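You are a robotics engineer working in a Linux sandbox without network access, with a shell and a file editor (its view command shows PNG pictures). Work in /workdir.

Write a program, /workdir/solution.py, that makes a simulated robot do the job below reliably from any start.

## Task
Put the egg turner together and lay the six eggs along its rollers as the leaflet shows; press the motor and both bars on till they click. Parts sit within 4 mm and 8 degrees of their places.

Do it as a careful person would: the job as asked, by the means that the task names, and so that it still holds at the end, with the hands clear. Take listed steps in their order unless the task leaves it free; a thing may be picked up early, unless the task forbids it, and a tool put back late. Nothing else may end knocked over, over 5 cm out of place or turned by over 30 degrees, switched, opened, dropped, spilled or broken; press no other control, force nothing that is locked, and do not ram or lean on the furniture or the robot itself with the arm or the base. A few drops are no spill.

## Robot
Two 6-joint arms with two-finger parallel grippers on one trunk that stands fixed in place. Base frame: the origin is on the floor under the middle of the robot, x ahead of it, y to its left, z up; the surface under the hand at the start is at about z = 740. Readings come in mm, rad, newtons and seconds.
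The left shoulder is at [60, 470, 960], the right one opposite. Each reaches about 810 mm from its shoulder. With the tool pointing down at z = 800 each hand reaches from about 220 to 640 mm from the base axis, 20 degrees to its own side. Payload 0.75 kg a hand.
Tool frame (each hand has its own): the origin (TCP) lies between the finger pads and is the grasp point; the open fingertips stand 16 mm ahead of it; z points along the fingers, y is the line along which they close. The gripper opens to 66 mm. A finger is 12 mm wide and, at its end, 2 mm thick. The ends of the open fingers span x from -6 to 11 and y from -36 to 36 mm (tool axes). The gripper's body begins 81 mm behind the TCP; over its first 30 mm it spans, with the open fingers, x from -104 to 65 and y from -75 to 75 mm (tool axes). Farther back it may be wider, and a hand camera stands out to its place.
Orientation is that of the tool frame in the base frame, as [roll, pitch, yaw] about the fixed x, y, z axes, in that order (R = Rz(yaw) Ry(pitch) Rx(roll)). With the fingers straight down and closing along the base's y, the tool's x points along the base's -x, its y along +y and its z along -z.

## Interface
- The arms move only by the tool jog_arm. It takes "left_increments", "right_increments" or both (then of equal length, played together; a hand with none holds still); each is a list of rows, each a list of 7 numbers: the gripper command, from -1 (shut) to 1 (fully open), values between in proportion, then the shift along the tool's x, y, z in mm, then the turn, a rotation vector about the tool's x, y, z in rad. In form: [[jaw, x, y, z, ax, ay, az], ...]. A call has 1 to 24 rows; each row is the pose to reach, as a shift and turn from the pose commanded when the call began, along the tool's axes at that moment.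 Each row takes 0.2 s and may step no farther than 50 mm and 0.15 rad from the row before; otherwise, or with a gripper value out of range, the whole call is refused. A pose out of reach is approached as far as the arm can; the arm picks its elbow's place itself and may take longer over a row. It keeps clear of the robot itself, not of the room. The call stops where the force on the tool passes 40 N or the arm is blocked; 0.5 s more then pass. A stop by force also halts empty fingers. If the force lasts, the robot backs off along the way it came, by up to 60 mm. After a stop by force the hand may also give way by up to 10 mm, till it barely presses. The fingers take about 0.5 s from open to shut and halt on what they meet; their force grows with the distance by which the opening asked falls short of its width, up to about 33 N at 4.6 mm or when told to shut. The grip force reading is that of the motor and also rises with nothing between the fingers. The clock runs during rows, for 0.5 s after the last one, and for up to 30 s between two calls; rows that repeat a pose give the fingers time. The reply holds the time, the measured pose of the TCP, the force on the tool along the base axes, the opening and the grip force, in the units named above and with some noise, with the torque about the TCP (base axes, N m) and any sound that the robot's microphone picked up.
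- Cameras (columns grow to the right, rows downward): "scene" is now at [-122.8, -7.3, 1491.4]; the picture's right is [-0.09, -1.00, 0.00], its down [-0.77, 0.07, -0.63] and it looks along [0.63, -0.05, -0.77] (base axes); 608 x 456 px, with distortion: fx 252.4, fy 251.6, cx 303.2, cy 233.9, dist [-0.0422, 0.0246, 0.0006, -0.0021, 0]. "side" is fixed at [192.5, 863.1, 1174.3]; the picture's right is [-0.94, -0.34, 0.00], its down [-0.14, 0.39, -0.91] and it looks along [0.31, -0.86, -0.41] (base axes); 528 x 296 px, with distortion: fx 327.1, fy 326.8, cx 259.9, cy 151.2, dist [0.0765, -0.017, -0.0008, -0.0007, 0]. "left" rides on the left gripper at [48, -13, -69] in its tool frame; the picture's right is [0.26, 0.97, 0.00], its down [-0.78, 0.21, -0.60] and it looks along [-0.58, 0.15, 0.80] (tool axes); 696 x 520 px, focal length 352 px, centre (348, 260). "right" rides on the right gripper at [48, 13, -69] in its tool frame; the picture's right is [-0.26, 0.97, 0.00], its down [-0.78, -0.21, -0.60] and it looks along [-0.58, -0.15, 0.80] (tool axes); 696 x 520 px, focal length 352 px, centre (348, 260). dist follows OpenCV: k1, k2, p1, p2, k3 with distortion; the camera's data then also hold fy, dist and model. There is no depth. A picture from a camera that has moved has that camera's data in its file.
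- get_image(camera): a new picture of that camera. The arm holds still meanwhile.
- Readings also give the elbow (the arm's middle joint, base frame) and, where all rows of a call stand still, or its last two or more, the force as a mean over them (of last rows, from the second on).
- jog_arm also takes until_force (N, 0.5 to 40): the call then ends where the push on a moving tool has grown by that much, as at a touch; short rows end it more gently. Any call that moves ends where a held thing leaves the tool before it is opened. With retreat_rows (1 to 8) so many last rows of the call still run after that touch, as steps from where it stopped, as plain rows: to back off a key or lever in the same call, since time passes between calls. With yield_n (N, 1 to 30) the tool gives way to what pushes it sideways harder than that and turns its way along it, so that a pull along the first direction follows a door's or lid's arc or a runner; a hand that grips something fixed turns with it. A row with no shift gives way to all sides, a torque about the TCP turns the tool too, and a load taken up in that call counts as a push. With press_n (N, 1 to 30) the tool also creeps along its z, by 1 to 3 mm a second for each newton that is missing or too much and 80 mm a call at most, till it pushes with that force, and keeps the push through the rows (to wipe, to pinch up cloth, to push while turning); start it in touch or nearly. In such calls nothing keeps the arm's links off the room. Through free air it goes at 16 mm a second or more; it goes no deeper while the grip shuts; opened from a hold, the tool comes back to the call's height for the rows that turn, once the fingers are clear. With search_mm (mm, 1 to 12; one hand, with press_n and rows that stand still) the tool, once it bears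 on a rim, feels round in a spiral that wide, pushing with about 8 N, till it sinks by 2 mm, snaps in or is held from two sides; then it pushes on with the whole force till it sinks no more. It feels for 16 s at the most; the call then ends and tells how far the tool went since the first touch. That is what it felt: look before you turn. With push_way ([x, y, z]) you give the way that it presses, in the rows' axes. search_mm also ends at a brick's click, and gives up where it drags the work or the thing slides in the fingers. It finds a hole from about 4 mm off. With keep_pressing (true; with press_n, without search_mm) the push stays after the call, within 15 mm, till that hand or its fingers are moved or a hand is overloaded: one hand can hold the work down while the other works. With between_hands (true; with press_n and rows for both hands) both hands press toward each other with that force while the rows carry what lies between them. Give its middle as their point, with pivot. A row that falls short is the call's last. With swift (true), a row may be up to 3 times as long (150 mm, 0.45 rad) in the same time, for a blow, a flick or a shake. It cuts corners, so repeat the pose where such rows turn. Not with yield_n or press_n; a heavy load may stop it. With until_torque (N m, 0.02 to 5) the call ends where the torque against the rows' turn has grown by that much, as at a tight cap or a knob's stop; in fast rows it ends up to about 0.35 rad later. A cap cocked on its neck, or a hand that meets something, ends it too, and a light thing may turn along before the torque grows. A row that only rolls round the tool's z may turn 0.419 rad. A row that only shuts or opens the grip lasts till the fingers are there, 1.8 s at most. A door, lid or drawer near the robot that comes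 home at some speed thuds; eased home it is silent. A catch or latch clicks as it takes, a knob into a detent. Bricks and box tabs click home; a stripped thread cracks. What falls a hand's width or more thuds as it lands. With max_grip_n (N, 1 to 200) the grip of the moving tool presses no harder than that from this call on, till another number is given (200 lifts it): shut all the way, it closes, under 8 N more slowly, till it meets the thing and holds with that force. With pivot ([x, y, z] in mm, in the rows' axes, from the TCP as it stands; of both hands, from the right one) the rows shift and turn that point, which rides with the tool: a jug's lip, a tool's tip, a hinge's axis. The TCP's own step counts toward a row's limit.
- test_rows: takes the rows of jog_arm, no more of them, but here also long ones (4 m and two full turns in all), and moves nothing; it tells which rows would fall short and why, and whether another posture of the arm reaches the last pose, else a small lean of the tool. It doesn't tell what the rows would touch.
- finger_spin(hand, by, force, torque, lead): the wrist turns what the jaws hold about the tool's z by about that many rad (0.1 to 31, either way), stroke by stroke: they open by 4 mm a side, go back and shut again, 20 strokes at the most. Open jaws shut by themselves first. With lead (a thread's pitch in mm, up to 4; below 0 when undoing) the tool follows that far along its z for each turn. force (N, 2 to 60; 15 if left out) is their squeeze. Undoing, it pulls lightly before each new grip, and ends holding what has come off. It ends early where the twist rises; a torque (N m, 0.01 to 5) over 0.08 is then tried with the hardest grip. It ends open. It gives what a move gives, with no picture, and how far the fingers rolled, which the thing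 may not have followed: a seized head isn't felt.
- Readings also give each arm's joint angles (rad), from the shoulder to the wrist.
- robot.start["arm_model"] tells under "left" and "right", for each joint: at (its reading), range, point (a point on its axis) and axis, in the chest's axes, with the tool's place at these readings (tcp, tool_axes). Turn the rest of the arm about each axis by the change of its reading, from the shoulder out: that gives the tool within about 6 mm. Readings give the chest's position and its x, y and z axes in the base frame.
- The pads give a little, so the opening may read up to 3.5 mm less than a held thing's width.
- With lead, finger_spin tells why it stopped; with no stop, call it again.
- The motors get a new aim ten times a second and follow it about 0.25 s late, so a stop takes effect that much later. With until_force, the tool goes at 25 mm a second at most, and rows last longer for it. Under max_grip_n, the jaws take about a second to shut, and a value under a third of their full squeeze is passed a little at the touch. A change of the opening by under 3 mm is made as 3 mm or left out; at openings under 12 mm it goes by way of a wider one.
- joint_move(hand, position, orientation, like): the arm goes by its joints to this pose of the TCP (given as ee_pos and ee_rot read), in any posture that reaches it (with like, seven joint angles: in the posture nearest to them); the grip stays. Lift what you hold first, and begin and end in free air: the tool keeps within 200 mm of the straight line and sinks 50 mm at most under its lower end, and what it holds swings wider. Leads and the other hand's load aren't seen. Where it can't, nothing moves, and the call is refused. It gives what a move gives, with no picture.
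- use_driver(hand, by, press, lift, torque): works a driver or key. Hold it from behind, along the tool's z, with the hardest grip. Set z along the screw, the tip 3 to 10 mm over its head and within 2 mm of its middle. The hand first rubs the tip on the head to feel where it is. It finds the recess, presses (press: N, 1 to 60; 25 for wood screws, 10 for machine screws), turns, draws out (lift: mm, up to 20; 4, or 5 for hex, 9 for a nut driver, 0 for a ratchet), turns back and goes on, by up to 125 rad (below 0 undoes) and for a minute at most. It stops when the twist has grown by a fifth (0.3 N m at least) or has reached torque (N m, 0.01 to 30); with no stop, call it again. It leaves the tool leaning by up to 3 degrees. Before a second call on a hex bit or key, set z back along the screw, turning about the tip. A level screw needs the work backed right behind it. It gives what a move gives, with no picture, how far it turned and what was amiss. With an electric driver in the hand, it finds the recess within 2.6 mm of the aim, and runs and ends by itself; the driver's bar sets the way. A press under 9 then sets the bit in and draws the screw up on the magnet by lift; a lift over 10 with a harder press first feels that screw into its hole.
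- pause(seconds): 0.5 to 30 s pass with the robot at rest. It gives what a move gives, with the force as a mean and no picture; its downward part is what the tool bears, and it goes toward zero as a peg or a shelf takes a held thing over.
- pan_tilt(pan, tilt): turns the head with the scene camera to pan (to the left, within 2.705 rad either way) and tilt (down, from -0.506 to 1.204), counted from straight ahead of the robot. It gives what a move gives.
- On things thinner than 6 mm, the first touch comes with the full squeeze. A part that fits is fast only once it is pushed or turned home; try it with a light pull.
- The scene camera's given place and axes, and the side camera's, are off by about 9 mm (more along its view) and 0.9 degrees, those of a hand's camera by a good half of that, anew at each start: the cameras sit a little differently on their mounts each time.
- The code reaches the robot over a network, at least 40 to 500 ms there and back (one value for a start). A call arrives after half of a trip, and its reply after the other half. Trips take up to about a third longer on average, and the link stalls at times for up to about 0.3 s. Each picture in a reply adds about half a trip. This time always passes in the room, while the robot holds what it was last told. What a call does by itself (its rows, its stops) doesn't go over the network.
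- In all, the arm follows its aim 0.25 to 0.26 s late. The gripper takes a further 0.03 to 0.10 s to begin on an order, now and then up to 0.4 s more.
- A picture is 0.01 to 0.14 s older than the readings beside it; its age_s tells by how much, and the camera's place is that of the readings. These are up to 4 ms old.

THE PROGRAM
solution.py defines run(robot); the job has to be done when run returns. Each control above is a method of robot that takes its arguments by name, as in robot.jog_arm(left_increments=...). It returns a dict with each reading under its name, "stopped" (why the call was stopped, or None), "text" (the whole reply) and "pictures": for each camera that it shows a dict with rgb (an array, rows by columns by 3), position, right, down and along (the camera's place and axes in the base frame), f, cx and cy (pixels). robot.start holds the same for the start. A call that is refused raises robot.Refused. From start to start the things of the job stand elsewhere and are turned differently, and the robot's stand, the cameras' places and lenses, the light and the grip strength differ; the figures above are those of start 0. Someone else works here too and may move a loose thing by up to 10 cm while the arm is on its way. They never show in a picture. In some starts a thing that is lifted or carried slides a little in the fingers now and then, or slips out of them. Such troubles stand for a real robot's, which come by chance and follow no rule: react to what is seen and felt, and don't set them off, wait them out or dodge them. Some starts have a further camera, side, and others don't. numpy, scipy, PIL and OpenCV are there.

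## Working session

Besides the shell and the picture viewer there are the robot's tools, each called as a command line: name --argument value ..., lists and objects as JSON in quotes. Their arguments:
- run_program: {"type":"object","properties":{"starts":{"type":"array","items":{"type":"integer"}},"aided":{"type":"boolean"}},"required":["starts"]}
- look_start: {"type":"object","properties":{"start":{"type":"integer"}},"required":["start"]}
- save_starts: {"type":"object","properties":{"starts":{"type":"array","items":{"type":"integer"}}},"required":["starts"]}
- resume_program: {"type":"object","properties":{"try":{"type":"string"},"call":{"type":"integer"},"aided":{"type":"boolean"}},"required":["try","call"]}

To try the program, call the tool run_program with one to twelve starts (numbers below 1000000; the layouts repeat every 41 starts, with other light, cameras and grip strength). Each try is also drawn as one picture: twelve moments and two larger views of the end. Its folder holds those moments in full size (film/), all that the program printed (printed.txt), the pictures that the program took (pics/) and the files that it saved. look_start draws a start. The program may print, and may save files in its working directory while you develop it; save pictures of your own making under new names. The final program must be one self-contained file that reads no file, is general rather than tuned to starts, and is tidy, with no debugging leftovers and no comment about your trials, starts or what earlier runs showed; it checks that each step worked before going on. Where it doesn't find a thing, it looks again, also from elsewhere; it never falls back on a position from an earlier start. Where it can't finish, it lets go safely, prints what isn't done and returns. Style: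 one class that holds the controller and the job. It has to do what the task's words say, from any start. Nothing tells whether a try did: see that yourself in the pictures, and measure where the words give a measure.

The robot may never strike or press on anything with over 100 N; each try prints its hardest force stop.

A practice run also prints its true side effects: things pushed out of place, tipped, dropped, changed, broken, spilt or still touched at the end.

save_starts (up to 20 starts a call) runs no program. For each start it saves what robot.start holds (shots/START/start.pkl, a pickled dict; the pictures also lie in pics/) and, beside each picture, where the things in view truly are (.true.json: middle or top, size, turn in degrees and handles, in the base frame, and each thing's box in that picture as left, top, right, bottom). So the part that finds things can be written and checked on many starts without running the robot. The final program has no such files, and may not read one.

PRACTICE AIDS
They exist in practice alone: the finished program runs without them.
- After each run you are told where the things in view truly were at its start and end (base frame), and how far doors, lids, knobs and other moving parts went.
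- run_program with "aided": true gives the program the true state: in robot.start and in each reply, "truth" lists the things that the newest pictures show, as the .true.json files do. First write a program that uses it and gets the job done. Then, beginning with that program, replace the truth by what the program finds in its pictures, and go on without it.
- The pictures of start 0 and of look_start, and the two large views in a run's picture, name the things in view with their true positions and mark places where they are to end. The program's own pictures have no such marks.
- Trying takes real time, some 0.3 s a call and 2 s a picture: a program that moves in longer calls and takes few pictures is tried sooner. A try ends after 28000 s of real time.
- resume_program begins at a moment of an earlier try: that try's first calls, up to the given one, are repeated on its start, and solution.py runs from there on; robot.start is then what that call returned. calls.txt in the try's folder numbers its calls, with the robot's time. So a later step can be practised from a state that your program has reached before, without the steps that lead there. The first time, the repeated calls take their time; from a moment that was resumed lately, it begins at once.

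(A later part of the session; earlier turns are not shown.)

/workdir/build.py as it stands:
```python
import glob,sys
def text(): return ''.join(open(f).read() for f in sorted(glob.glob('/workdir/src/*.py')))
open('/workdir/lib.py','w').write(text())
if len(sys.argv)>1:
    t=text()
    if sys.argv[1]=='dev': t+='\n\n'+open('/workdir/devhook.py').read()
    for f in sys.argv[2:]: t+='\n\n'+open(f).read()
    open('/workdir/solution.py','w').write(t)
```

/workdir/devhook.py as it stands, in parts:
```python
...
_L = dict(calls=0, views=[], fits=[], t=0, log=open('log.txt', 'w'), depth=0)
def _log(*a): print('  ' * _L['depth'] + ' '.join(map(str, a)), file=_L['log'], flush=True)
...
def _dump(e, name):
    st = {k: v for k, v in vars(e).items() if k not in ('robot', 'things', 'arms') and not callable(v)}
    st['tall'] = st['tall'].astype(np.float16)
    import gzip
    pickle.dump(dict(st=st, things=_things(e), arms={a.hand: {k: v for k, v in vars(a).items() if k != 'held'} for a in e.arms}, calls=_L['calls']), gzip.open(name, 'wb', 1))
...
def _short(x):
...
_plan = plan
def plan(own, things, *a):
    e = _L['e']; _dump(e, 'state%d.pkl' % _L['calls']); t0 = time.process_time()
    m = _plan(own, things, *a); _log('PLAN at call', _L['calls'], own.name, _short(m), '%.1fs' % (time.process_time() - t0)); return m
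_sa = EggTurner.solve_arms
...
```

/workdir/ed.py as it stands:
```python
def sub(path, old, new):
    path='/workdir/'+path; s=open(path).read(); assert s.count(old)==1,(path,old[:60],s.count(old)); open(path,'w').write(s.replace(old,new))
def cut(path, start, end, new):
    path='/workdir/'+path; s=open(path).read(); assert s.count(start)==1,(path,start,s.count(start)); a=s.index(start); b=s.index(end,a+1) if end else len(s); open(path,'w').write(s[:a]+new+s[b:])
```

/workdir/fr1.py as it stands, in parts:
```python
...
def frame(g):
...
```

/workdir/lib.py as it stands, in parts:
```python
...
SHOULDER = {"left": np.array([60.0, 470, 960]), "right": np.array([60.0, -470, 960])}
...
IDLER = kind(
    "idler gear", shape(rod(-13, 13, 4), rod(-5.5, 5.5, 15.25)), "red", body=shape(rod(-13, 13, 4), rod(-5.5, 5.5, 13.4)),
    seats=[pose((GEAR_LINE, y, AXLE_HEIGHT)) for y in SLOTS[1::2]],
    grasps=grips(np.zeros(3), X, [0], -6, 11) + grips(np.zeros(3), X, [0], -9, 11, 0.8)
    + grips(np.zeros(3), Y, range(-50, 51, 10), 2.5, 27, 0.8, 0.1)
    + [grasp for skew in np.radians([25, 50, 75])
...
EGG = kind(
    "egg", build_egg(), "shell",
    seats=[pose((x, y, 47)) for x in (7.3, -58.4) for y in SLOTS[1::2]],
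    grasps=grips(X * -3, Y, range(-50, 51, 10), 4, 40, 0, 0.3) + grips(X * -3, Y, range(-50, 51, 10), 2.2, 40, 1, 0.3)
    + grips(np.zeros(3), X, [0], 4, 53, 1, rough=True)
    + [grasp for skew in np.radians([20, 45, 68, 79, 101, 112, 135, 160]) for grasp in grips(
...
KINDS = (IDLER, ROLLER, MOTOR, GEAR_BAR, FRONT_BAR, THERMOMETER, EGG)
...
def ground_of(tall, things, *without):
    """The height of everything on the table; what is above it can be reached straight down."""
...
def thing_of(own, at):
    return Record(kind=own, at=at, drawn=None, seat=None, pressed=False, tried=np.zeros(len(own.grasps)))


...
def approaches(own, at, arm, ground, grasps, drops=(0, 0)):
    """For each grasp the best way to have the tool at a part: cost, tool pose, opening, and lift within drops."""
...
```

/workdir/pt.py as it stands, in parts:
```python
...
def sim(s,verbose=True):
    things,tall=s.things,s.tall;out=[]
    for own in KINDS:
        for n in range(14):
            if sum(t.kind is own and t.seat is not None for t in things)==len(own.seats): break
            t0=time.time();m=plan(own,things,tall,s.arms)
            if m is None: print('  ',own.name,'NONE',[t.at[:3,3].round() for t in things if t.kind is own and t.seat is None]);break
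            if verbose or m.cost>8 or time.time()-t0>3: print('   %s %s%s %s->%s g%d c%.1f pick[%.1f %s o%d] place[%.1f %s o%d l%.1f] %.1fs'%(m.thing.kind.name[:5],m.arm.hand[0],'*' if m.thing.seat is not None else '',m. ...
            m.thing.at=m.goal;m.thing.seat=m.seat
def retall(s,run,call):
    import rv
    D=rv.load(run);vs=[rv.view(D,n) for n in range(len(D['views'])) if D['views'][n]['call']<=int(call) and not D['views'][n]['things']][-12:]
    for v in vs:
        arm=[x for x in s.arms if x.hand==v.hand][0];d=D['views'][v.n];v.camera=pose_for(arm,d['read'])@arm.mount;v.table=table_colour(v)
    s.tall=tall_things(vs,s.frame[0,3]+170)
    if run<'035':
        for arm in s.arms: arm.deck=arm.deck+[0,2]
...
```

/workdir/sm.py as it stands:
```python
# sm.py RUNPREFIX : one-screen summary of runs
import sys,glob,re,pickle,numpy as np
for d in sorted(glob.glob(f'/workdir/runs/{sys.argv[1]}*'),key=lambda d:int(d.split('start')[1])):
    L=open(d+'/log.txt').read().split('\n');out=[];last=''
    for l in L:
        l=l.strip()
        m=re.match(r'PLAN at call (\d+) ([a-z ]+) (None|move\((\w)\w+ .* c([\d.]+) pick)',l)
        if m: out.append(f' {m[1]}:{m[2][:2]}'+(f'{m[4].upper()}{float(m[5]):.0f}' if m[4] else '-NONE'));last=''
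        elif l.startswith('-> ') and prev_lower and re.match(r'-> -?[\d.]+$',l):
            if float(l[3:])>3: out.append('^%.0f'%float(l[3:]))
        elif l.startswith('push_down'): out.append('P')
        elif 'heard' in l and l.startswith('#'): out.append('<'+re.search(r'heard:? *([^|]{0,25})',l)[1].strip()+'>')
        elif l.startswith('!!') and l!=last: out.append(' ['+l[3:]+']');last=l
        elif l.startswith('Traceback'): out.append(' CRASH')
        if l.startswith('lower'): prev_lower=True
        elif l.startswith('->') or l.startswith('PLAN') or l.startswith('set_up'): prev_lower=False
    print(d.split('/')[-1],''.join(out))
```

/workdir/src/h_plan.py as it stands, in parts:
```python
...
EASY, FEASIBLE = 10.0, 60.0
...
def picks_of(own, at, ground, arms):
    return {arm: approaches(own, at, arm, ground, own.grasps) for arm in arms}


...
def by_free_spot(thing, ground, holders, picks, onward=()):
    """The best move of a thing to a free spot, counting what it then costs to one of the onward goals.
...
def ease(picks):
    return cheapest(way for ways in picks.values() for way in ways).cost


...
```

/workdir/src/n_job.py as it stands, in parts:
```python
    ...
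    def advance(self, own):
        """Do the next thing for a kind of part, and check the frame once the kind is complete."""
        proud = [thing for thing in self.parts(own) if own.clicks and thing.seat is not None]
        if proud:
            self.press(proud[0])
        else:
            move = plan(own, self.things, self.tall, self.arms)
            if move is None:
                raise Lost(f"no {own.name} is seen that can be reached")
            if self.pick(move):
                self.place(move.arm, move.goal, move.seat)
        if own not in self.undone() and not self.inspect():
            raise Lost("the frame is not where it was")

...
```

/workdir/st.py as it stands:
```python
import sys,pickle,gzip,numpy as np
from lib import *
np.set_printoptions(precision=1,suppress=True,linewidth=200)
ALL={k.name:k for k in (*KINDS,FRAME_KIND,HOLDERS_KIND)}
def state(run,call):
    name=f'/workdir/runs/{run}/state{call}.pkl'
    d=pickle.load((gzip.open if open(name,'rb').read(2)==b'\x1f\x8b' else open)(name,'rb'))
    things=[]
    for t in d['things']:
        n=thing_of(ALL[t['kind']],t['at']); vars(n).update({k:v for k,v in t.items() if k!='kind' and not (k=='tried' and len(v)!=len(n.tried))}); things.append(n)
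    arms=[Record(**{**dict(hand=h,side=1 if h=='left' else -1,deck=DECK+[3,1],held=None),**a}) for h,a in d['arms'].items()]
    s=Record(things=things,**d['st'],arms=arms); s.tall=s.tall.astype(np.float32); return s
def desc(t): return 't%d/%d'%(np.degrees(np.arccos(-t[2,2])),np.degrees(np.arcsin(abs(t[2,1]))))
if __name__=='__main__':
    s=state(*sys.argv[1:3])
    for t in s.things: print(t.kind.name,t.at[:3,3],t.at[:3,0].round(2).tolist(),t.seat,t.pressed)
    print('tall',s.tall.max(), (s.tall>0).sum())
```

```bash
cd /workdir && cat > t1.py <<'EOF'
from pt import *
s=state('034_start29',120);retall(s,'034_start29',120)
t=[t for t in s.things if t.kind is EGG and t.at[0,3]>630 and t.at[1,3]>-50][0]
things=s.things[:2]
for own in (None,*KINDS[:-1]):
    if own: things=things+[thing_of(own,s.frame@x) for x in own.seats]
    p=approaches(EGG,t.at,s.arms[1],ground_of(s.tall,things),EGG.grasps)
    print(own and own.name,[(k,round(x.cost,1),desc(x.tool),round(x.lift,1)) for k,x in enumerate(p) if x.cost<900])
EOF
python t1.py; sed -n '/^BODY/,/^def /p;/^FINGER_END/,+3p;/^PAD/p' src/d_models.py | head -30
```

```text
None [(54, np.float64(67.3), 't48/21', np.float64(5.4)), (55, np.float64(8.6), 't48/21', np.float64(0.0)), (58, np.float64(184.3), 't53/10', np.float64(17.1)), (59, np.float64(133.7), 't53/10', np.float64(12.0)), (64, np.float64(173.0), 't52/2', np.float64(16.0)), (65, np.float64(316.3), 't52/2', np.float64(30.3)), (72, np.float64(13.8), 't55/11', np.float64(0.0)), (73, np.float64(161.8), 't55/11', np.float64(14.8))]
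idler gear [(54, np.float64(67.3), 't48/21', np.float64(5.4)), (55, np.float64(8.6), 't48/21', np.float64(0.0)), (58, np.float64(201.8), 't53/10', np.float64(18.8)), (59, np.float64(133.7), 't53/10', np.float64(12.0)), (64, np.float64(245.9), 't52/2', np.float64(23.3)), (65, np.float64(316.3), 't52/2', np.float64(30.3)), (72, np.float64(83.9), 't55/11', np.float64(7.0)), (73, np.float64(161.8), 't55/11', np.float64(14.8))]
roller [(54, np.float64(67.3), 't48/21', np.float64(5.4)), (55, np.float64(302.1), 't48/21', np.float64(28.8)), (58, np.float64(201.8), 't53/10', np.float64(18.8)), (59, np.float64(451.7), 't53/10', np.float64(43.8)), (64, np.float64(245.9), 't52/2', np.float64(23.3)), (65, np.float64(423.8), 't52/2', np.float64(41.1)), (72, np.float64(83.9), 't55/11', np.float64(7.0)), (73, np.float64(161.8), 't55/11', np.float64(14.8))]
motor [(54, np.float64(288.3), 't48/21', np.float64(27.5)), (55, np.float64(302.1), 't48/21', np.float64(28.8)), (58, np.float64(363.6), 't53/10', np.float64(35.0)), (59, np.float64(451.7), 't53/10', np.float64(43.8)), (64, np.float64(300.0), 't52/2', np.float64(28.7)), (65, np.float64(423.8), 't52/2', np.float64(41.1)), (72, np.float64(414.5), 't55/11', np.float64(40.1)), (73, np.float64(256.8), 't55/11', np.float64(24.3))]
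wide bar [(54, np.float64(336.8), 't48/21', np.float64(32.3)), (55, np.float64(302.1), 't48/21', np.float64(28.8)), (58, np.float64(432.9), 't53/10', np.float64(41.9)), (59, np.float64(604.9), 't53/10', np.float64(59.2)), (64, np.float64(406.3), 't52/2', np.float64(39.3)), (65, np.float64(545.3), 't52/2', np.float64(53.2)), (72, np.float64(414.5), 't55/11', np.float64(40.1)), (73, np.float64(320.2), 't55/11', np.float64(30.6))]
narrow bar [(54, np.float64(336.8), 't48/21', np.float64(32.3)), (55, np.float64(302.1), 't48/21', np.float64(28.8)), (58, np.float64(432.9), 't53/10', np.float64(41.9)), (59, np.float64(604.9), 't53/10', np.float64(59.2)), (64, np.float64(406.3), 't52/2', np.float64(39.3)), (65, np.float64(545.3), 't52/2', np.float64(53.2)), (72, np.float64(414.5), 't55/11', np.float64(40.1)), (73, np.float64(320.2), 't55/11', np.float64(30.6))]
thermometer [(54, np.float64(336.8), 't48/21', np.float64(32.3)), (55, np.float64(302.1), 't48/21', np.float64(28.8)), (58, np.float64(432.9), 't53/10', np.float64(41.9)), (59, np.float64(604.9), 't53/10', np.float64(59.2)), (64, np.float64(406.3), 't52/2', np.float64(39.3)), (65, np.float64(545.3), 't52/2', np.float64(53.2)), (72, np.float64(414.5), 't55/11', np.float64(40.1)), (73, np.float64(320.2), 't55/11', np.float64(30.6))]
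PAD = np.array([3.5, 0, 16])
FINGER_END, FINGER_REST = finger_points()
BODY = np.concatenate([*(wire([(x, -75, z), (x, 75, z)], 11) for x in (-24, 22) for z in (-74, -105)),
BODY = np.concatenate([*(wire([(x, -75, z), (x, 75, z)], 11) for x in (-24, 22) for z in (-74, -105)),
                       *(wire([(-24, y, z), (22, y, z)], 12) for y in (-75, 75) for z in (-74, -90, -105)),
                       *(wire([(-24, y, z), (22, y, z)], 12) for y in (-75, 75) for z in (-74, -90, -105)),
                       *(wire([(x, -28, z), (x, 28, z)], 12) for x, z in ((44, -64), (65, -74), (62, -92), (-60, -105),
                       *(wire([(x, -28, z), (x, 28, z)], 12) for x, z in ((44, -64), (65, -74), (62, -92), (-60, -105),
                                                                       (-92, -93), (-106, -105), (-106, -135))),
                       circle(upright(0, 0), -160, 48, 25)[:, 0]])


# ---------------------------------------------------------------- the parts, each in its own axes

FLOOR, AXLE_HEIGHT, WALL_HEIGHT, GEAR_LINE = 8.0, 28.0, 36.0, 58.4
SLOTS = -70.0 + 28 * np.arange(7)
MOTOR_SLOT = -98.0
TUBE = (95.2, 74.2)
FAR_PEGS = ((GEAR_LINE, -122.2, 44.3), (GEAR_LINE, 122.2, 44.3))
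NEAR_PEGS = ((-104.3, -91.2, 36.5), (-104.3, 119.2, 36.5))


def wall(x, ends, slots):
```

```bash
cd /workdir && python - <<'EOF'
from ed import *
sub('src/h_plan.py','def plan(own,','''def fetch_early(things, tall, arms):
    """The move of a part that would be much harder to take once those before it are in place, if there is one."""
    built = [thing_of(own, things[0].at @ seat) for own in KINDS for seat in own.seats]
    for thing in (thing for thing in things[2:] if thing.seat is None and thing.kind is not KINDS[0]):
        own = thing.kind
        before = [part for part in built if KINDS.index(part.kind) < KINDS.index(own)]
        later = ease(picks_of(own, thing.at, ground_of(tall, things[:2] + before), arms))
        if later > 2 * EASY:
            picks = picks_of(own, thing.at, ground_of(tall, things, thing), arms)
            if ease(picks) < later - EASY:
                move = by_free_spot(thing, ground_of(tall, things + built, thing), things[1].at, picks)
                if move.cost < min(later, FEASIBLE):
                    return move
    return None


def plan(own,''')
sub('src/n_job.py','move = plan(own, self.things, self.tall, self.arms)','move = fetch_early(self.things, self.tall, self.arms) or plan(own, self.things, self.tall, self.arms)')
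sub('pt.py','m=plan(own,things,tall,s.arms)','m=fetch_early(things,tall,s.arms);m and print("   EARLY");m=m or plan(own,things,tall,s.arms)')
sub('devhook.py','''def plan(own, things, *a):
    e = _L['e']; _dump(e, 'state%d.pkl' % _L['calls']); t0 = time.process_time()
''','''_fe = fetch_early
def fetch_early(*a):
    _dump(_L['e'], 'state%d.pkl' % _L['calls']); t0 = time.process_time(); m = _fe(*a)
    if m: _log('PLAN at call', _L['calls'], 'EARLY', _short(m), '%.1fs' % (time.process_time() - t0))
    return m
def plan(own, things, *a):
    t0 = time.process_time()
''')
EOF
python build.py dev; time python pt.py 034_start29@120 034_start0@62| cut -c1-140
```

```text
034_start29@120 [467.4   1.8 740. ]
   EARLY
   egg r [636. -15.]->[ 465. -478.  760.] g55 c21.1 pick[8.6 t48/21 o65] place[0.6 t16/13 o66 l1.0] 2.1s
   egg r [ 446. -268.]->2 g24 c8.8 pick[1.3 t36/0 o52] place[6.0 t40/7 o47 l3.3] 3.3s
034_start0@62 [470.37  -3.24 740.  ]
   therm r [ 382. -299.]->[291.  79. 765.] g8 c36.9 pick[24.5 t36/35 o61] place[1.5 t40/0 o52 l0.5] 3.3s
   egg r [ 534. -466.]->2 g24 c9.1 pick[1.4 t40/0 o52] place[6.1 t40/7 o47 l3.3] 3.1s
MB 302
real	1m4.620s
user	1m5.289s
sys	0m1.431s
```

```bash
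cd /workdir
ls resume.txt 2>/dev/null; rm -rf runs/033_*/pics runs/034_*/pics; du -sh runs
```

```text
5.1G	runs
```

run_program --starts '[11,13,15,29,1,5,6,8]' --aided true

```text
start 11: the program ran to its end; ended at 1821 s after 795 calls; force stops 0; side effects: none; picture: runs/035_start11/film.png
truly, at the start (base frame, mm): egg roller middle [580.0, 437.0, 758.0], turned 121.0 degrees; egg roller middle [443.0, 299.0, 768.0], turned -90.0 degrees; egg roller middle [443.0, 251.0, 768.0], turned -90.0 degrees; egg roller middle [443.0, 203.0, 768.0], turned -90.0 degrees; idler gear middle [632.0, 51.0, 753.0], turned -87.0 degrees; idler gear middle [706.0, 278.0, 753.0], turned 101.0 degrees; idler gear middle [624.0, 198.0, 753.0], turned -117.0 degrees; dial thermometer middle [441.0, -356.0, 766.0], turned 179.0 degrees; pullet egg middle [628.0, -104.0, 760.0], turned -5.0 degrees; pullet egg middle [638.0, -322.0, 760.0], turned 100.0 degrees; pullet egg middle [404.0, -185.0, 760.0], turned -12.0 degrees; pullet egg middle [448.0, -433.0, 760.0], turned -4.0 degrees; pullet egg middle [533.0, -458.0, 760.0], turned -80.0 degrees; pullet egg middle [658.0, -257.0, 759.0], turned 14.0 degrees; turner motor middle [302.0, -194.0, 761.0], turned -79.0 degrees; wide gear bar middle [288.0, 13.0, 747.0], turned -91.0 degrees
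truly, at the end (base frame, mm): egg roller middle [448.0, 98.0, 768.0], turned -90.0 degrees; egg roller middle [448.0, -14.0, 768.0], turned -90.0 degrees; egg roller middle [450.0, 42.0, 768.0], turned -90.0 degrees; egg roller middle [450.0, -71.0, 768.0], turned -90.0 degrees; idler gear middle [523.0, 70.0, 768.0], turned -90.0 degrees; idler gear middle [525.0, -42.0, 768.0], turned -90.0 degrees; idler gear middle [523.0, 14.0, 768.0], turned -90.0 degrees; dial thermometer middle [561.0, 74.0, 769.0], turned 153.0 degrees; pullet egg middle [474.0, -42.0, 786.0], turned -90.0 degrees; pullet egg middle [407.0, -42.0, 786.0], turned -90.0 degrees; pullet egg middle [408.0, 70.0, 786.0], turned -90.0 degrees; pullet egg middle [473.0, 70.0, 786.0], turned -90.0 degrees; pullet egg middle [408.0, 14.0, 787.0], turned -90.0 degrees; pullet egg middle [474.0, 14.0, 787.0], turned -89.0 degrees; turner motor middle [547.0, -98.0, 769.0], turned -90.0 degrees; wide gear bar middle [524.0, 0.0, 792.0], turned -90.0 degrees
Done.
calls 795 views 150 t 1820.8 cpu 140 MB 360

start 13: the program ran to its end; ended at 1931 s after 892 calls; force stops 0; side effects: none; picture: runs/035_start13/film.png
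truly, at the start (base frame, mm): egg roller middle [443.0, 247.0, 768.0], turned -90.0 degrees; egg roller middle [443.0, 198.0, 768.0], turned -90.0 degrees; egg roller middle [534.0, 349.0, 758.0], turned -82.0 degrees; egg roller middle [443.0, 102.0, 768.0], turned -90.0 degrees; idler gear middle [399.0, 296.0, 753.0], turned -97.0 degrees; idler gear middle [640.0, 119.0, 753.0], turned 64.0 degrees; idler gear middle [376.0, 150.0, 761.0], turned -168.0 degrees; dial thermometer middle [406.0, -438.0, 758.0], turned 88.0 degrees; pullet egg middle [648.0, -168.0, 760.0], turned 120.0 degrees; pullet egg middle [305.0, -306.0, 760.0], turned -174.0 degrees; pullet egg middle [410.0, -280.0, 759.0], turned 86.0 degrees; pullet egg middle [647.0, -294.0, 759.0], turned -167.0 degrees; pullet egg middle [661.0, -248.0, 759.0], turned -3.0 degrees; pullet egg middle [502.0, -340.0, 768.0], turned -170.0 degrees; turner motor middle [424.0, -517.0, 761.0], turned -156.0 degrees; wide gear bar middle [293.0, -94.0, 747.0], turned -93.0 degrees
truly, at the end (base frame, mm): egg roller middle [448.0, -58.0, 768.0], turned -90.0 degrees; egg roller middle [448.0, -113.0, 768.0], turned -90.0 degrees; egg roller middle [449.0, -1.0, 768.0], turned -90.0 degrees; egg roller middle [447.0, -170.0, 768.0], turned -90.0 degrees; idler gear middle [524.0, -30.0, 768.0], turned 90.0 degrees; idler gear middle [524.0, -142.0, 768.0], turned -90.0 degrees; idler gear middle [524.0, -86.0, 768.0], turned -90.0 degrees; dial thermometer middle [561.0, -26.0, 769.0], turned -115.0 degrees; pullet egg middle [407.0, -142.0, 786.0], turned -90.0 degrees; pullet egg middle [408.0, -29.0, 787.0], turned -90.0 degrees; pullet egg middle [472.0, -30.0, 786.0], turned -90.0 degrees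; pullet egg middle [471.0, -142.0, 786.0], turned 90.0 degrees; pullet egg middle [407.0, -86.0, 787.0], turned -98.0 degrees; pullet egg middle [473.0, -86.0, 787.0], turned -90.0 degrees; turner motor middle [547.0, -198.0, 769.0], turned -90.0 degrees; wide gear bar middle [524.0, -100.0, 792.0], turned 90.0 degrees
Trouble: the left hand met something on its way
Trouble: no thermometer is seen that can be reached
Done.
calls 892 views 175 t 1931.0 cpu 165 MB 365

start 15: the program ran to its end; ended at 1829 s after 731 calls; force stops 0; side effects: none; picture: runs/035_start15/film.png
truly, at the start (base frame, mm): egg roller middle [512.0, 326.0, 762.0], turned -22.0 degrees; egg roller middle [443.0, 198.0, 768.0], turned -90.0 degrees; egg roller middle [443.0, 151.0, 768.0], turned -90.0 degrees; egg roller middle [443.0, 102.0, 768.0], turned -90.0 degrees; idler gear middle [422.0, 324.0, 753.0], turned 95.0 degrees; idler gear middle [696.0, 221.0, 752.0], turned 17.0 degrees; idler gear middle [617.0, -112.0, 753.0], turned 93.0 degrees; dial thermometer middle [346.0, -472.0, 760.0], turned -176.0 degrees; pullet egg middle [462.0, -436.0, 767.0], turned 95.0 degrees; pullet egg middle [602.0, -354.0, 759.0], turned 135.0 degrees; pullet egg middle [391.0, -303.0, 759.0], turned 114.0 degrees; pullet egg middle [627.0, -207.0, 760.0], turned -88.0 degrees; pullet egg middle [366.0, -544.0, 760.0], turned 119.0 degrees; pullet egg middle [514.0, -529.0, 760.0], turned -112.0 degrees; turner motor middle [305.0, -326.0, 761.0], turned -5.0 degrees; wide gear bar middle [279.0, -102.0, 747.0], turned -87.0 degrees
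truly, at the end (base frame, mm): egg roller middle [449.0, -58.0, 768.0], turned -90.0 degrees; egg roller middle [447.0, -2.0, 768.0], turned -90.0 degrees; egg roller middle [448.0, -170.0, 768.0], turned -90.0 degrees; egg roller middle [448.0, -114.0, 768.0], turned -90.0 degrees; idler gear middle [524.0, -30.0, 768.0], turned -90.0 degrees; idler gear middle [523.0, -142.0, 768.0], turned -90.0 degrees; idler gear middle [525.0, -86.0, 768.0], turned 90.0 degrees; dial thermometer middle [560.0, -26.0, 769.0], turned -83.0 degrees; pullet egg middle [473.0, -86.0, 787.0], turned -90.0 degrees; pullet egg middle [407.0, -86.0, 787.0], turned -90.0 degrees; pullet egg middle [407.0, -30.0, 786.0], turned 91.0 degrees; pullet egg middle [406.0, -142.0, 786.0], turned -90.0 degrees; pullet egg middle [472.0, -30.0, 786.0], turned -90.0 degrees; pullet egg middle [473.0, -142.0, 786.0], turned -90.0 degrees; turner motor middle [546.0, -198.0, 769.0], turned -90.0 degrees; wide gear bar middle [524.0, -100.0, 792.0], turned 90.0 degrees
Done.
calls 731 views 142 t 1828.3 cpu 125 MB 354

start 29: the program ran to its end; ended at 2106 s after 949 calls; force stops 1, the hardest at 45 N; side effects: none; picture: runs/035_start29/film.png
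truly, at the start (base frame, mm): egg roller middle [471.0, 403.0, 758.0], turned 75.0 degrees; egg roller middle [443.0, 299.0, 768.0], turned -90.0 degrees; egg roller middle [443.0, 251.0, 768.0], turned -90.0 degrees; egg roller middle [443.0, 203.0, 768.0], turned -90.0 degrees; idler gear middle [630.0, 379.0, 753.0], turned 154.0 degrees; idler gear middle [627.0, 313.0, 753.0], turned 15.0 degrees; idler gear middle [332.0, 310.0, 753.0], turned -115.0 degrees; dial thermometer middle [314.0, -194.0, 758.0], turned -6.0 degrees; pullet egg middle [443.0, -269.0, 767.0], turned 68.0 degrees; pullet egg middle [629.0, -241.0, 760.0], turned -66.0 degrees; pullet egg middle [384.0, -437.0, 760.0], turned -75.0 degrees; pullet egg middle [634.0, -18.0, 760.0], turned 16.0 degrees; pullet egg middle [467.0, -401.0, 760.0], turned -7.0 degrees; pullet egg middle [648.0, -429.0, 760.0], turned 133.0 degrees; turner motor middle [390.0, -178.0, 761.0], turned 123.0 degrees; wide gear bar middle [307.0, 18.0, 747.0], turned -85.0 degrees
truly, at the end (base frame, mm): egg roller middle [449.0, -14.0, 768.0], turned -90.0 degrees; egg roller middle [448.0, 42.0, 768.0], turned -90.0 degrees; egg roller middle [449.0, 98.0, 768.0], turned -90.0 degrees; egg roller middle [449.0, -71.0, 768.0], turned -90.0 degrees; idler gear middle [524.0, -43.0, 768.0], turned 90.0 degrees; idler gear middle [523.0, 13.0, 768.0], turned -89.0 degrees; idler gear middle [524.0, 69.0, 768.0], turned 90.0 degrees; dial thermometer middle [561.0, 73.0, 769.0], turned 61.0 degrees; pullet egg middle [474.0, 14.0, 786.0], turned -89.0 degrees; pullet egg middle [472.0, -43.0, 786.0], turned -91.0 degrees; pullet egg middle [409.0, 14.0, 787.0], turned -89.0 degrees; pullet egg middle [407.0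, 70.0, 786.0], turned -90.0 degrees; pullet egg middle [473.0, 70.0, 786.0], turned -90.0 degrees; pullet egg middle [406.0, -42.0, 786.0], turned -90.0 degrees; turner motor middle [546.0, -99.0, 769.0], turned -90.0 degrees; wide gear bar middle [524.0, -1.0, 792.0], turned -90.0 degrees
Trouble: the wide bar is not in its place
Done.
calls 949 views 186 t 2105.5 cpu 145 MB 353

start 1: the program ran to its end; ended at 3034 s after 1157 calls; force stops 0; side effects: none; picture: runs/035_start1/film.png
truly, at the start (base frame, mm): egg roller middle [443.0, 197.0, 768.0], turned -90.0 degrees; egg roller middle [443.0, 148.0, 768.0], turned -90.0 degrees; egg roller middle [443.0, 101.0, 768.0], turned -90.0 degrees; egg roller middle [443.0, 52.0, 768.0], turned -90.0 degrees; idler gear middle [655.0, 84.0, 753.0], turned -90.0 degrees; idler gear middle [344.0, 256.0, 753.0], turned 14.0 degrees; idler gear middle [394.0, 276.0, 753.0], turned 40.0 degrees; dial thermometer middle [384.0, -377.0, 758.0], turned -51.0 degrees; pullet egg middle [633.0, -118.0, 760.0], turned 64.0 degrees; pullet egg middle [290.0, -391.0, 760.0], turned -75.0 degrees; pullet egg middle [645.0, -343.0, 760.0], turned 176.0 degrees; pullet egg middle [578.0, -342.0, 768.0], turned -173.0 degrees; pullet egg middle [327.0, -556.0, 760.0], turned -61.0 degrees; pullet egg middle [613.0, -432.0, 759.0], turned -10.0 degrees; turner motor middle [413.0, -610.0, 761.0], turned -73.0 degrees; wide gear bar middle [308.0, -176.0, 747.0], turned -86.0 degrees
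truly, at the end (base frame, mm): egg roller middle [448.0, -108.0, 768.0], turned -90.0 degrees; egg roller middle [449.0, -164.0, 768.0], turned -90.0 degrees; egg roller middle [449.0, -221.0, 768.0], turned -90.0 degrees; egg roller middle [448.0, -52.0, 768.0], turned -90.0 degrees; idler gear middle [523.0, -192.0, 768.0], turned -90.0 degrees; idler gear middle [524.0, -136.0, 768.0], turned 90.0 degrees; idler gear middle [524.0, -80.0, 768.0], turned 90.0 degrees; dial thermometer middle [561.0, -76.0, 769.0], turned -125.0 degrees; pullet egg middle [406.0, -192.0, 786.0], turned -90.0 degrees; pullet egg middle [407.0, -80.0, 786.0], turned -90.0 degrees; pullet egg middle [407.0, -136.0, 787.0], turned -90.0 degrees; pullet egg middle [473.0, -136.0, 787.0], turned -90.0 degrees; pullet egg middle [472.0, -80.0, 786.0], turned -90.0 degrees; pullet egg middle [472.0, -192.0, 786.0], turned 90.0 degrees; turner motor middle [547.0, -248.0, 769.0], turned -90.0 degrees; wide gear bar middle [524.0, -150.0, 792.0], turned -90.0 degrees
Trouble: no idler gear is seen that can be reached
Trouble: no idler gear is seen that can be reached
Trouble: no idler gear is seen that can be reached
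Trouble: no idler gear is seen that can be reached
Trouble: no idler gear is seen that can be reached
Trouble: no idler gear is seen that can be reached
Trouble: the idler gear did not stay where it was put
Done.
calls 1157 views 277 t 3034.3 cpu 320 MB 368

start 5: the program ran to its end; ended at 1820 s after 762 calls; force stops 0; side effects: none; picture: runs/035_start5/film.png
truly, at the start (base frame, mm): egg roller middle [443.0, 347.0, 768.0], turned -90.0 degrees; egg roller middle [443.0, 298.0, 768.0], turned -90.0 degrees; egg roller middle [443.0, 251.0, 768.0], turned -90.0 degrees; egg roller middle [443.0, 202.0, 768.0], turned -90.0 degrees; idler gear middle [598.0, 417.0, 753.0], turned 5.0 degrees; idler gear middle [646.0, 356.0, 753.0], turned -168.0 degrees; idler gear middle [635.0, 189.0, 753.0], turned -67.0 degrees; dial thermometer middle [505.0, -328.0, 766.0], turned -137.0 degrees; pullet egg middle [506.0, -249.0, 768.0], turned 118.0 degrees; pullet egg middle [596.0, -407.0, 760.0], turned 139.0 degrees; pullet egg middle [356.0, -252.0, 759.0], turned 165.0 degrees; pullet egg middle [632.0, -211.0, 759.0], turned 156.0 degrees; pullet egg middle [383.0, -447.0, 760.0], turned 49.0 degrees; pullet egg middle [297.0, -401.0, 760.0], turned 84.0 degrees; turner motor middle [311.0, -251.0, 761.0], turned 18.0 degrees; wide gear bar middle [278.0, 11.0, 747.0], turned -87.0 degrees
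truly, at the end (base frame, mm): egg roller middle [449.0, -14.0, 768.0], turned -90.0 degrees; egg roller middle [448.0, 42.0, 768.0], turned -90.0 degrees; egg roller middle [449.0, 98.0, 768.0], turned -90.0 degrees; egg roller middle [447.0, -71.0, 768.0], turned -90.0 degrees; idler gear middle [523.0, -43.0, 768.0], turned -90.0 degrees; idler gear middle [523.0, 13.0, 768.0], turned -90.0 degrees; idler gear middle [523.0, 69.0, 768.0], turned 90.0 degrees; dial thermometer middle [561.0, 74.0, 769.0], turned 6.0 degrees; pullet egg middle [475.0, 14.0, 786.0], turned -90.0 degrees; pullet egg middle [473.0, -42.0, 786.0], turned -90.0 degrees; pullet egg middle [405.0, 14.0, 786.0], turned 90.0 degrees; pullet egg middle [407.0, -42.0, 786.0], turned 90.0 degrees; pullet egg middle [474.0, 70.0, 786.0], turned -91.0 degrees; pullet egg middle [408.0, 70.0, 786.0], turned -90.0 degrees; turner motor middle [547.0, -98.0, 769.0], turned -90.0 degrees; wide gear bar middle [524.0, 0.0, 792.0], turned -90.0 degrees
Done.
calls 762 views 147 t 1819.2 cpu 132 MB 359

start 6: the program ran to its end; ended at 2100 s after 882 calls; force stops 0; side effects: none; picture: runs/035_start6/film.png
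truly, at the start (base frame, mm): egg roller middle [443.0, 247.0, 768.0], turned -90.0 degrees; egg roller middle [468.0, 353.0, 758.0], turned 95.0 degrees; egg roller middle [443.0, 151.0, 768.0], turned -90.0 degrees; egg roller middle [443.0, 102.0, 768.0], turned -90.0 degrees; idler gear middle [629.0, 269.0, 753.0], turned 58.0 degrees; idler gear middle [612.0, 55.0, 753.0], turned -177.0 degrees; idler gear middle [622.0, -148.0, 753.0], turned 166.0 degrees; dial thermometer middle [638.0, -488.0, 758.0], turned -140.0 degrees; pullet egg middle [498.0, -327.0, 768.0], turned 91.0 degrees; pullet egg middle [350.0, -506.0, 760.0], turned -140.0 degrees; pullet egg middle [382.0, -470.0, 759.0], turned 33.0 degrees; pullet egg middle [430.0, -494.0, 760.0], turned 92.0 degrees; pullet egg middle [621.0, -214.0, 760.0], turned 1.0 degrees; pullet egg middle [618.0, -297.0, 760.0], turned -80.0 degrees; turner motor middle [525.0, -504.0, 761.0], turned -154.0 degrees; wide gear bar middle [313.0, -187.0, 747.0], turned 91.0 degrees
truly, at the end (base frame, mm): egg roller middle [448.0, -2.0, 768.0], turned -90.0 degrees; egg roller middle [447.0, -59.0, 768.0], turned -90.0 degrees; egg roller middle [448.0, -114.0, 768.0], turned -90.0 degrees; egg roller middle [448.0, -171.0, 768.0], turned -90.0 degrees; idler gear middle [524.0, -30.0, 768.0], turned 90.0 degrees; idler gear middle [525.0, -142.0, 768.0], turned -90.0 degrees; idler gear middle [525.0, -86.0, 768.0], turned 90.0 degrees; dial thermometer middle [561.0, -26.0, 769.0], turned -92.0 degrees; pullet egg middle [473.0, -86.0, 787.0], turned -90.0 degrees; pullet egg middle [407.0, -86.0, 787.0], turned -90.0 degrees; pullet egg middle [473.0, -142.0, 786.0], turned 90.0 degrees; pullet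 egg middle [473.0, -30.0, 786.0], turned -90.0 degrees; pullet egg middle [408.0, -142.0, 786.0], turned -90.0 degrees; pullet egg middle [409.0, -30.0, 786.0], turned -90.0 degrees; turner motor middle [547.0, -198.0, 769.0], turned -91.0 degrees; wide gear bar middle [524.0, -100.0, 792.0], turned -90.0 degrees
Trouble: the idler gear is not where it was
Trouble: the roller slipped out of the fingers
Done.
calls 882 views 186 t 2099.8 cpu 170 MB 362

start 8: the program ran to its end; ended at 1577 s after 568 calls; force stops 0; side effects: none; picture: runs/035_start8/film.png
truly, at the start (base frame, mm): egg roller middle [443.0, 247.0, 768.0], turned -90.0 degrees; egg roller middle [443.0, 198.0, 768.0], turned -90.0 degrees; egg roller middle [482.0, 375.0, 758.0], turned 45.0 degrees; egg roller middle [443.0, 102.0, 768.0], turned -90.0 degrees; idler gear middle [631.0, 55.0, 753.0], turned -16.0 degrees; idler gear middle [633.0, 117.0, 753.0], turned -6.0 degrees; idler gear middle [651.0, 182.0, 753.0], turned -52.0 degrees; dial thermometer middle [466.0, -468.0, 766.0], turned 167.0 degrees; pullet egg middle [640.0, -159.0, 760.0], turned 168.0 degrees; pullet egg middle [601.0, -526.0, 760.0], turned -104.0 degrees; pullet egg middle [628.0, -300.0, 760.0], turned 158.0 degrees; pullet egg middle [695.0, -460.0, 760.0], turned -77.0 degrees; pullet egg middle [337.0, -319.0, 760.0], turned 65.0 degrees; pullet egg middle [513.0, -309.0, 768.0], turned 179.0 degrees; turner motor middle [321.0, -490.0, 761.0], turned 43.0 degrees; wide gear bar middle [290.0, -75.0, 747.0], turned -96.0 degrees
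truly, at the end (base frame, mm): egg roller middle [443.0, 247.0, 768.0], turned -90.0 degrees; egg roller middle [443.0, 198.0, 768.0], turned -90.0 degrees; egg roller middle [482.0, 375.0, 758.0], turned 45.0 degrees; egg roller middle [443.0, 102.0, 768.0], turned -90.0 degrees; idler gear middle [523.0, -86.0, 768.0], turned -90.0 degrees; idler gear middle [684.0, 83.0, 753.0], turned 176.0 degrees; idler gear middle [523.0, -30.0, 768.0], turned 90.0 degrees; dial thermometer middle [466.0, -468.0, 766.0], turned 167.0 degrees; pullet egg middle [640.0, -159.0, 760.0], turned 168.0 degrees; pullet egg middle [601.0, -526.0, 760.0], turned -104.0 degrees; pullet egg middle [628.0, -300.0, 760.0], turned 158.0 degrees; pullet egg middle [695.0, -460.0, 760.0], turned -77.0 degrees; pullet egg middle [337.0, -319.0, 760.0], turned 65.0 degrees; pullet egg middle [513.0, -309.0, 768.0], turned 179.0 degrees; turner motor middle [321.0, -490.0, 761.0], turned 43.0 degrees; wide gear bar middle [290.0, -75.0, 747.0], turned -96.0 degrees
Trouble: the idler gear is not where it was
Trouble: no idler gear is seen that can be reached
Trouble: no idler gear is seen that can be reached
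Trouble: no idler gear is seen that can be reached
Trouble: no idler gear is seen that can be reached
Trouble: no idler gear is seen that can be reached
Trouble: no idler gear is seen that can be reached
Trouble: no idler gear is seen that can be reached
Not done: idler gear, roller, motor, wide bar, narrow bar, thermometer, egg
calls 568 views 173 t 1576.9 cpu 288 MB 383
```

```bash
cd /workdir; rm -rf runs/035_*/pics; python sm.py 035 | cut -c1-200; grep -n "PLAN\|FOUND idler" runs/035_start8/log.txt | cut -c1-190 | head -24;  grep -n "PLAN\|FOUND idler" runs/035_start1/log.txt | cut -c1-190 | head -34
```

```text
035_start1  73:id-NONE [STEP Lost no idler gear is seen that can be reached] 123:idL7 150:idR1 177:idL7 208:idR0 236:id-NONE [STEP Lost no idler gear is seen that can be reached] 291:id-NONE [STEP Los
035_start5  72:idL5 105:idL2 131:idL13 169:roL2^8 207:roL1 238:roL1 265:roL0 299:moR2P<snap> 353:wiR3^9^10^3P^4<snap> 425:naL0P<snap> 478:thR11 503:thL2 538:thL3 550:egR8 586:egR3 619:egR3 650:egR1 68
035_start6  71:idR3 [the idler gear is not where it was] [STEP Lost the idler gear is not where it was] 130:idR5 157:idL4 186:idL10 218:idR1 264:roR3 [the roller slipped out of the fingers] [STEP Lost
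035_start8  70:idL4 102:idL9 [the idler gear is not where it was] [STEP Lost the idler gear is not where it was] 161:idL15 169:idL10 197:idR1 225:id-NONE [STEP Lost no idler gear is seen that can be r
035_start11  73:idL10 102:idL8 129:idL18^21 164:idL6 200:roL2 229:roL1 258:roL1 286:roL0 325:moR2P^3<snap> 380:wiL3P^4<snap> 444:naL0P<snap> 496:thR11 526:thL2^15^13 580:egR9 614:egR3 645:egR3 678:egR
035_start13  70:idL3 104:idL7 133:idR1 165:idL11 [the left hand met something on its way] [STEP Trouble the left hand met something on its way] 178:idL13 208:idR1 254:roR3 279:roR9 301:roL4 331:roL2 3
035_start15  70:idR4 98:idL3 130:idL14 163:idR1 206:roR3 233:roR6 261:roL2 292:roL1 332:moR0P<snap> 385:wiR1P<snap> 436:naL1P<snap> 494:thR5 537:egR1 567:egR0 599:egR0 629:egR0 659:egR0 688:egR1
035_start29  145:idL4 177:idL2 207:idL1 250:roL2 281:roL1 310:roL1 339:roL0 376:moR1P<snap> 429:wiR3^5P^4 [the wide bar is not in its place] [STEP Trouble the wide bar is not in its place] 496:wiR3P^4
155:  FOUND idler gear[651.  179.  756.6] x [0.77, 0.63, 0.08] TRUE [651, 182, 753] yaw -52 tilt 0
156:  FOUND idler gear[630.4  51.7 756.4] x [0.31, 0.95, -0.04] TRUE [631, 55, 753] yaw -16 tilt 0
157:  FOUND idler gear[632.1 114.1 756.3] x [0.1, 1.0, -0.0] TRUE [633, 117, 753] yaw -6 tilt 0
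160:PLAN at call 70 idler gear move(left idler gear[651.  179.  756.6] [523.6 -33.  768. ] g0 c4.2 pick1.0 o24 place3.2 l8.7) seat2 1.6s
275:PLAN at call 102 idler gear move(left idler gear[632.1 114.1 756.3] [390.3 -22.4 761.4] g3 c9.0 pick1.2 o23 place0.4 l0.5) seatNone 11.3s
440:  FOUND idler gear[684.1  80.1 756.9] x [0.11, 0.99, -0.04] TRUE [684, 83, 753] yaw 176 tilt 10
441:  FOUND idler gear[631.1  51.4 755.4] x [0.31, 0.95, -0.04] TRUE [631, 55, 753] yaw -16 tilt 0
444:PLAN at call 161 idler gear move(left idler gear[684.1  80.1 756.9] [390.1 -62.4 761.4] g2 c15.2 pick7.3 o17 place0.6 l0.5) seatNone 6.0s
477:PLAN at call 169 idler gear move(left idler gear[630.6  53.3 755.2] [390.1 -62.4 761.4] g2 c10.0 pick2.1 o23 place0.6 l0.5) seatNone 9.8s
583:PLAN at call 197 idler gear move(right idler gear[389.9 -60.6 761.4] [523.4 -88.8 768. ] g1 c0.8 pick0.1 o23 place0.7 l4.7) seat1 1.2s
691:PLAN at call 225 idler gear None 5.9s
831:  FOUND idler gear[684.1  79.8 756.5] x [0.11, 0.99, -0.05] TRUE [684, 83, 753] yaw 176 tilt 10
834:PLAN at call 279 idler gear move(left idler gear[684.1  79.8 756.5] [390.1 -62.4 761.4] g2 c15.2 pick7.3 o18 place0.6 l0.5) seatNone 5.8s
861:PLAN at call 287 idler gear None 6.0s
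992:  FOUND idler gear[684.4  80.  756.4] x [0.09, 1.0, -0.02] TRUE [684, 83, 753] yaw 176 tilt 10
995:PLAN at call 336 idler gear None 5.6s
1131:  FOUND idler gear[684.9  79.2 755.9] x [0.12, 0.99, -0.06] TRUE [684, 83, 753] yaw 176 tilt 10
1134:PLAN at call 388 idler gear move(left idler gear[684.9  79.2 755.9] [390.3 -22.4 761.4] g2 c20.6 pick12.9 o16 place0.4 l0.5) seatNone 5.5s
1161:PLAN at call 396 idler gear None 5.7s
1296:  FOUND idler gear[684.   79.8 756.9] x [0.11, 0.99, -0.06] TRUE [684, 83, 753] yaw 176 tilt 10
1299:PLAN at call 447 idler gear move(left idler gear[684.   79.8 756.9] [390.3 -22.4 761.4] g2 c14.9 pick7.2 o18 place0.4 l0.5) seatNone 5.9s
1326:PLAN at call 455 idler gear None 5.5s
1457:  FOUND idler gear[683.9  80.2 757. ] x [0.08, 1.0, -0.02] TRUE [684, 83, 753] yaw 176 tilt 10
1460:PLAN at call 504 idler gear None 5.1s
160:  FOUND idler gear[402.3 271.6 754.6] x [-0.65, 0.76, 0.02] TRUE [394, 276, 753] yaw 40 tilt 0
161:  FOUND idler gear[351.7 251.9 753.1] x [-0.23, 0.97, -0.01] TRUE [344, 256, 753] yaw 14 tilt 0
162:  FOUND idler gear[662.3  77.7 754.6] x [0.99, 0.08, 0.08] TRUE [655, 84, 753] yaw -90 tilt 0
165:PLAN at call 73 idler gear None 5.5s
285:  FOUND idler gear[352.4 252.2 755.8] x [-0.24, 0.97, -0.03] TRUE [344, 256, 753] yaw 14 tilt 0
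286:  FOUND idler gear[402.1 271.7 754. ] x [-0.64, 0.77, -0.0] TRUE [394, 276, 753] yaw 40 tilt 0
287:  FOUND idler gear[662.5  77.9 754.7] x [0.99, 0.04, 0.11] TRUE [655, 84, 753] yaw -90 tilt 0
290:PLAN at call 123 idler gear move(left idler gear[402.1 271.7 754. ] [396.5 -74.3 761.4] g1 c7.1 pick0.0 o23 place0.8 l3.2) seatNone 11.6s
391:PLAN at call 150 idler gear move(right idler gear[400.3 -76.8 761.4] [529.3 -85.6 768. ] g0 c0.8 pick0.1 o23 place0.7 l4.7) seat2 1.9s
496:PLAN at call 177 idler gear move(left idler gear[351.5 251.5 753.5] [396.5 -74.3 761.4] g1 c7.0 pick0.0 o23 place0.7 l0.5) seatNone 9.6s
602:PLAN at call 208 idler gear move(right idler gear[396.7 -75.3 761.4] [ 528.1 -141.7  768. ] g0 c0.4 pick0.1 o23 place0.4 l4.0) seat1 1.2s
710:PLAN at call 236 idler gear None 5.5s
851:  FOUND idler gear[661.6  78.2 755.3] x [0.99, 0.05, 0.12] TRUE [655, 84, 753] yaw -90 tilt 0
854:PLAN at call 291 idler gear None 5.1s
990:  FOUND idler gear[663.1  77.3 753.4] x [1.0, 0.05, 0.06] TRUE [655, 84, 753] yaw -90 tilt 0
993:PLAN at call 343 idler gear None 4.9s
1125:  FOUND idler gear[662.6  77.8 754.4] x [0.99, 0.05, 0.12] TRUE [655, 84, 753] yaw -90 tilt 0
1128:PLAN at call 393 idler gear None 4.8s
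1265:  FOUND idler gear[663.1  77.2 753.4] x [1.0, 0.06, 0.07] TRUE [655, 84, 753] yaw -90 tilt 0
1268:PLAN at call 446 idler gear None 4.8s
1404:  FOUND idler gear[662.2  77.9 754.9] x [-0.99, -0.08, -0.06] TRUE [655, 84, 753] yaw -90 tilt 0
1407:PLAN at call 498 idler gear move(left idler gear[662.2  77.9 754.9] [431.5 -74.6 761.4] g41 c53.3 pick37.3 o31 place1.7 l3.8) seatNone 4.7s
1640:  FOUND idler gear[428.7 -65.3 760.8] x [0.99, 0.13, -0.03] TRUE [423, -61, 761] yaw -84 tilt 34
1643:PLAN at call 572 idler gear move(right idler gear[428.7 -65.3 760.8] [ 528.2 -197.7  768. ] g0 c0.4 pick0.2 o23 place0.2 l3.3) seat0 1.0s
1797:PLAN at call 612 roller move(right roller[448.8  47.8 769.1] [453.2 -57.  768. ] g8 c1.7 pick0.8 o42 place0.3 l0.5) seat3 0.7s
1900:PLAN at call 639 roller move(right roller[449.1  97.9 768.1] [ 451.9 -224.6  768. ] g8 c2.9 pick2.0 o47 place0.3 l0.5) seat0 0.5s
2018:PLAN at call 671 roller move(right roller[448.8 145.5 768.1] [ 452.5 -168.3  768. ] g8 c6.8 pick6.0 o47 place0.2 l0.5) seat1 0.6s
2125:PLAN at call 700 roller move(left roller[448.8 194.8 768.1] [ 452.9 -112.1  768. ] g8 c6.3 pick0.2 o40 place5.4 l5.3) seat2 0.5s
2283:PLAN at call 738 motor move(right motor[ 424.6 -611.5  740.2] [ 561.3 -253.5  748. ] g37 c0.2 pick0.0 o56 place0.2 l0.5) seat0 0.1s
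2478:PLAN at call 790 wide bar move(right wide bar[ 313.4 -180.2  743.8] [ 528.6 -155.5  784.3] g8 c0.3 pick0.0 o42 place0.3 l0.5) seat0 0.1s
2657:PLAN at call 846 narrow bar move(right narrow bar[285.3  84.3 740. ] [ 366.3 -140.   776.5] g7 c0.6 pick0.4 o28 place0.1 l0.5) seat0 0.2s
2822:PLAN at call 900 thermometer move(right thermometer[ 381.6 -382.4  764. ] [566.4 -81.4 775.6] g6 c1.6 pick0.4 o52 place1.3 l6.7) seat0 0.1s
2991:PLAN at call 952 egg move(right egg[ 329.2 -559.5  759.6] [478.1 -85.2 787. ] g10 c0.5 pick0.1 o52 place0.4 l1.0) seat2 2.7s
3097:PLAN at call 982 egg move(right egg[ 582.3 -347.7  765.1] [ 477.7 -141.3  787. ] g11 c0.3 pick0.1 o52 place0.2 l1.0) seat1 2.2s
```

```bash
cd /workdir && cat > t2.py <<'EOF'
from pt import *
for a in sys.argv[1:]:
    run,call=a.split('@');s=state(run,call)
    for t in s.things:
      if t.kind is IDLER and t.seat is None and t.at[0,3]>650:
        print(a,t.at[:3,3].round(1),t.at[:3,0].round(2),'frame',s.frame[:2,3].round(),'holders',s.things[1].at[:2,3].round())
        for arm in s.arms:
          d=(t.at[:3,3]-SHOULDER[arm.hand])[:2];print(' ',arm.hand,'r',np.linalg.norm(d).round(),'az',np.degrees(np.arctan2(d[1],d[0])).round(),arm.zero.round(3).tolist())
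          for name,g in (('all',ground_of(s.tall,s.things,t)),('bare',ground_of(s.tall*0,[])),('tall',ground_of(s.tall,[])),('fix',ground_of(0*s.tall,s.things[:2]))):
            p=approaches(IDLER,t.at,arm,g,IDLER.grasps)
            print('    ',name,[(int(k),round(float(p[k].cost),1),desc(p[k].tool),round(float(p[k].lift),1)) for k in np.argsort([x.cost for x in p])[:5] if p[k].cost<900])
EOF
python t2.py 035_start8@225 035_start1@236; python rv.py 035_start1 V$(grep -A40 "PLAN at call 498" runs/035_start1/log.txt | grep -o "look V[0-9]*" | head -1 | cut -c7-) V$(grep -A40 "PLAN at call 279" runs/035_start8/log.txt | grep -o "look V[0-9]*" | head -1 | cut -c7-)
```

```text
035_start8@225 [689.3  80.8 753.4] [ 0.1  1.  -0. ] frame [ 464. -102.] holders [ 465. -103.]
  left r 740.0 az -32.0 [-0.012, -0.002, -0.012, 0.045, 0.03, -0.05]
     all []
     bare []
     tall []
     fix []
  right r 836.0 az 41.0 [0.005, -0.001, 0.004, -0.023, -0.001, -0.079]
     all []
     bare []
     tall []
     fix []
035_start1@236 [662.5  77.9 754.7] [1.  0.  0.1] frame [ 470. -155.] holders [ 471. -155.]
  left r 719.0 az -33.0 [0.008, 0.001, -0.007, -0.007, -0.039, 0.106]
     all [(19, 83.4, 't39/29', 6.9), (10, 83.4, 't39/29', 6.9), (18, 83.6, 't39/29', 6.9), (11, 83.6, 't39/29', 6.9), (41, 88.5, 't45/2', 7.7)]
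     bare [(60, 3.1, 't44/4', 0.0), (61, 3.3, 't44/4', 0.0), (40, 3.4, 't45/2', 0.0), (41, 3.4, 't45/2', 0.0), (6, 3.8, 't48/14', 0.0)]
     tall [(60, 3.1, 't44/4', 0.0), (61, 3.3, 't44/4', 0.0), (40, 3.4, 't45/2', 0.0), (41, 3.4, 't45/2', 0.0), (6, 3.8, 't48/14', 0.0)]
     fix [(21, 19.7, 't39/14', 0.7), (8, 19.7, 't39/14', 0.7), (19, 83.4, 't39/29', 6.9), (10, 83.4, 't39/29', 6.9), (18, 83.6, 't39/29', 6.9)]
  right r 814.0 az 42.0 [0.031, 0.009, -0.005, -0.12, -0.006, -0.049]
     all []
     bare []
     tall []
     fix []
```

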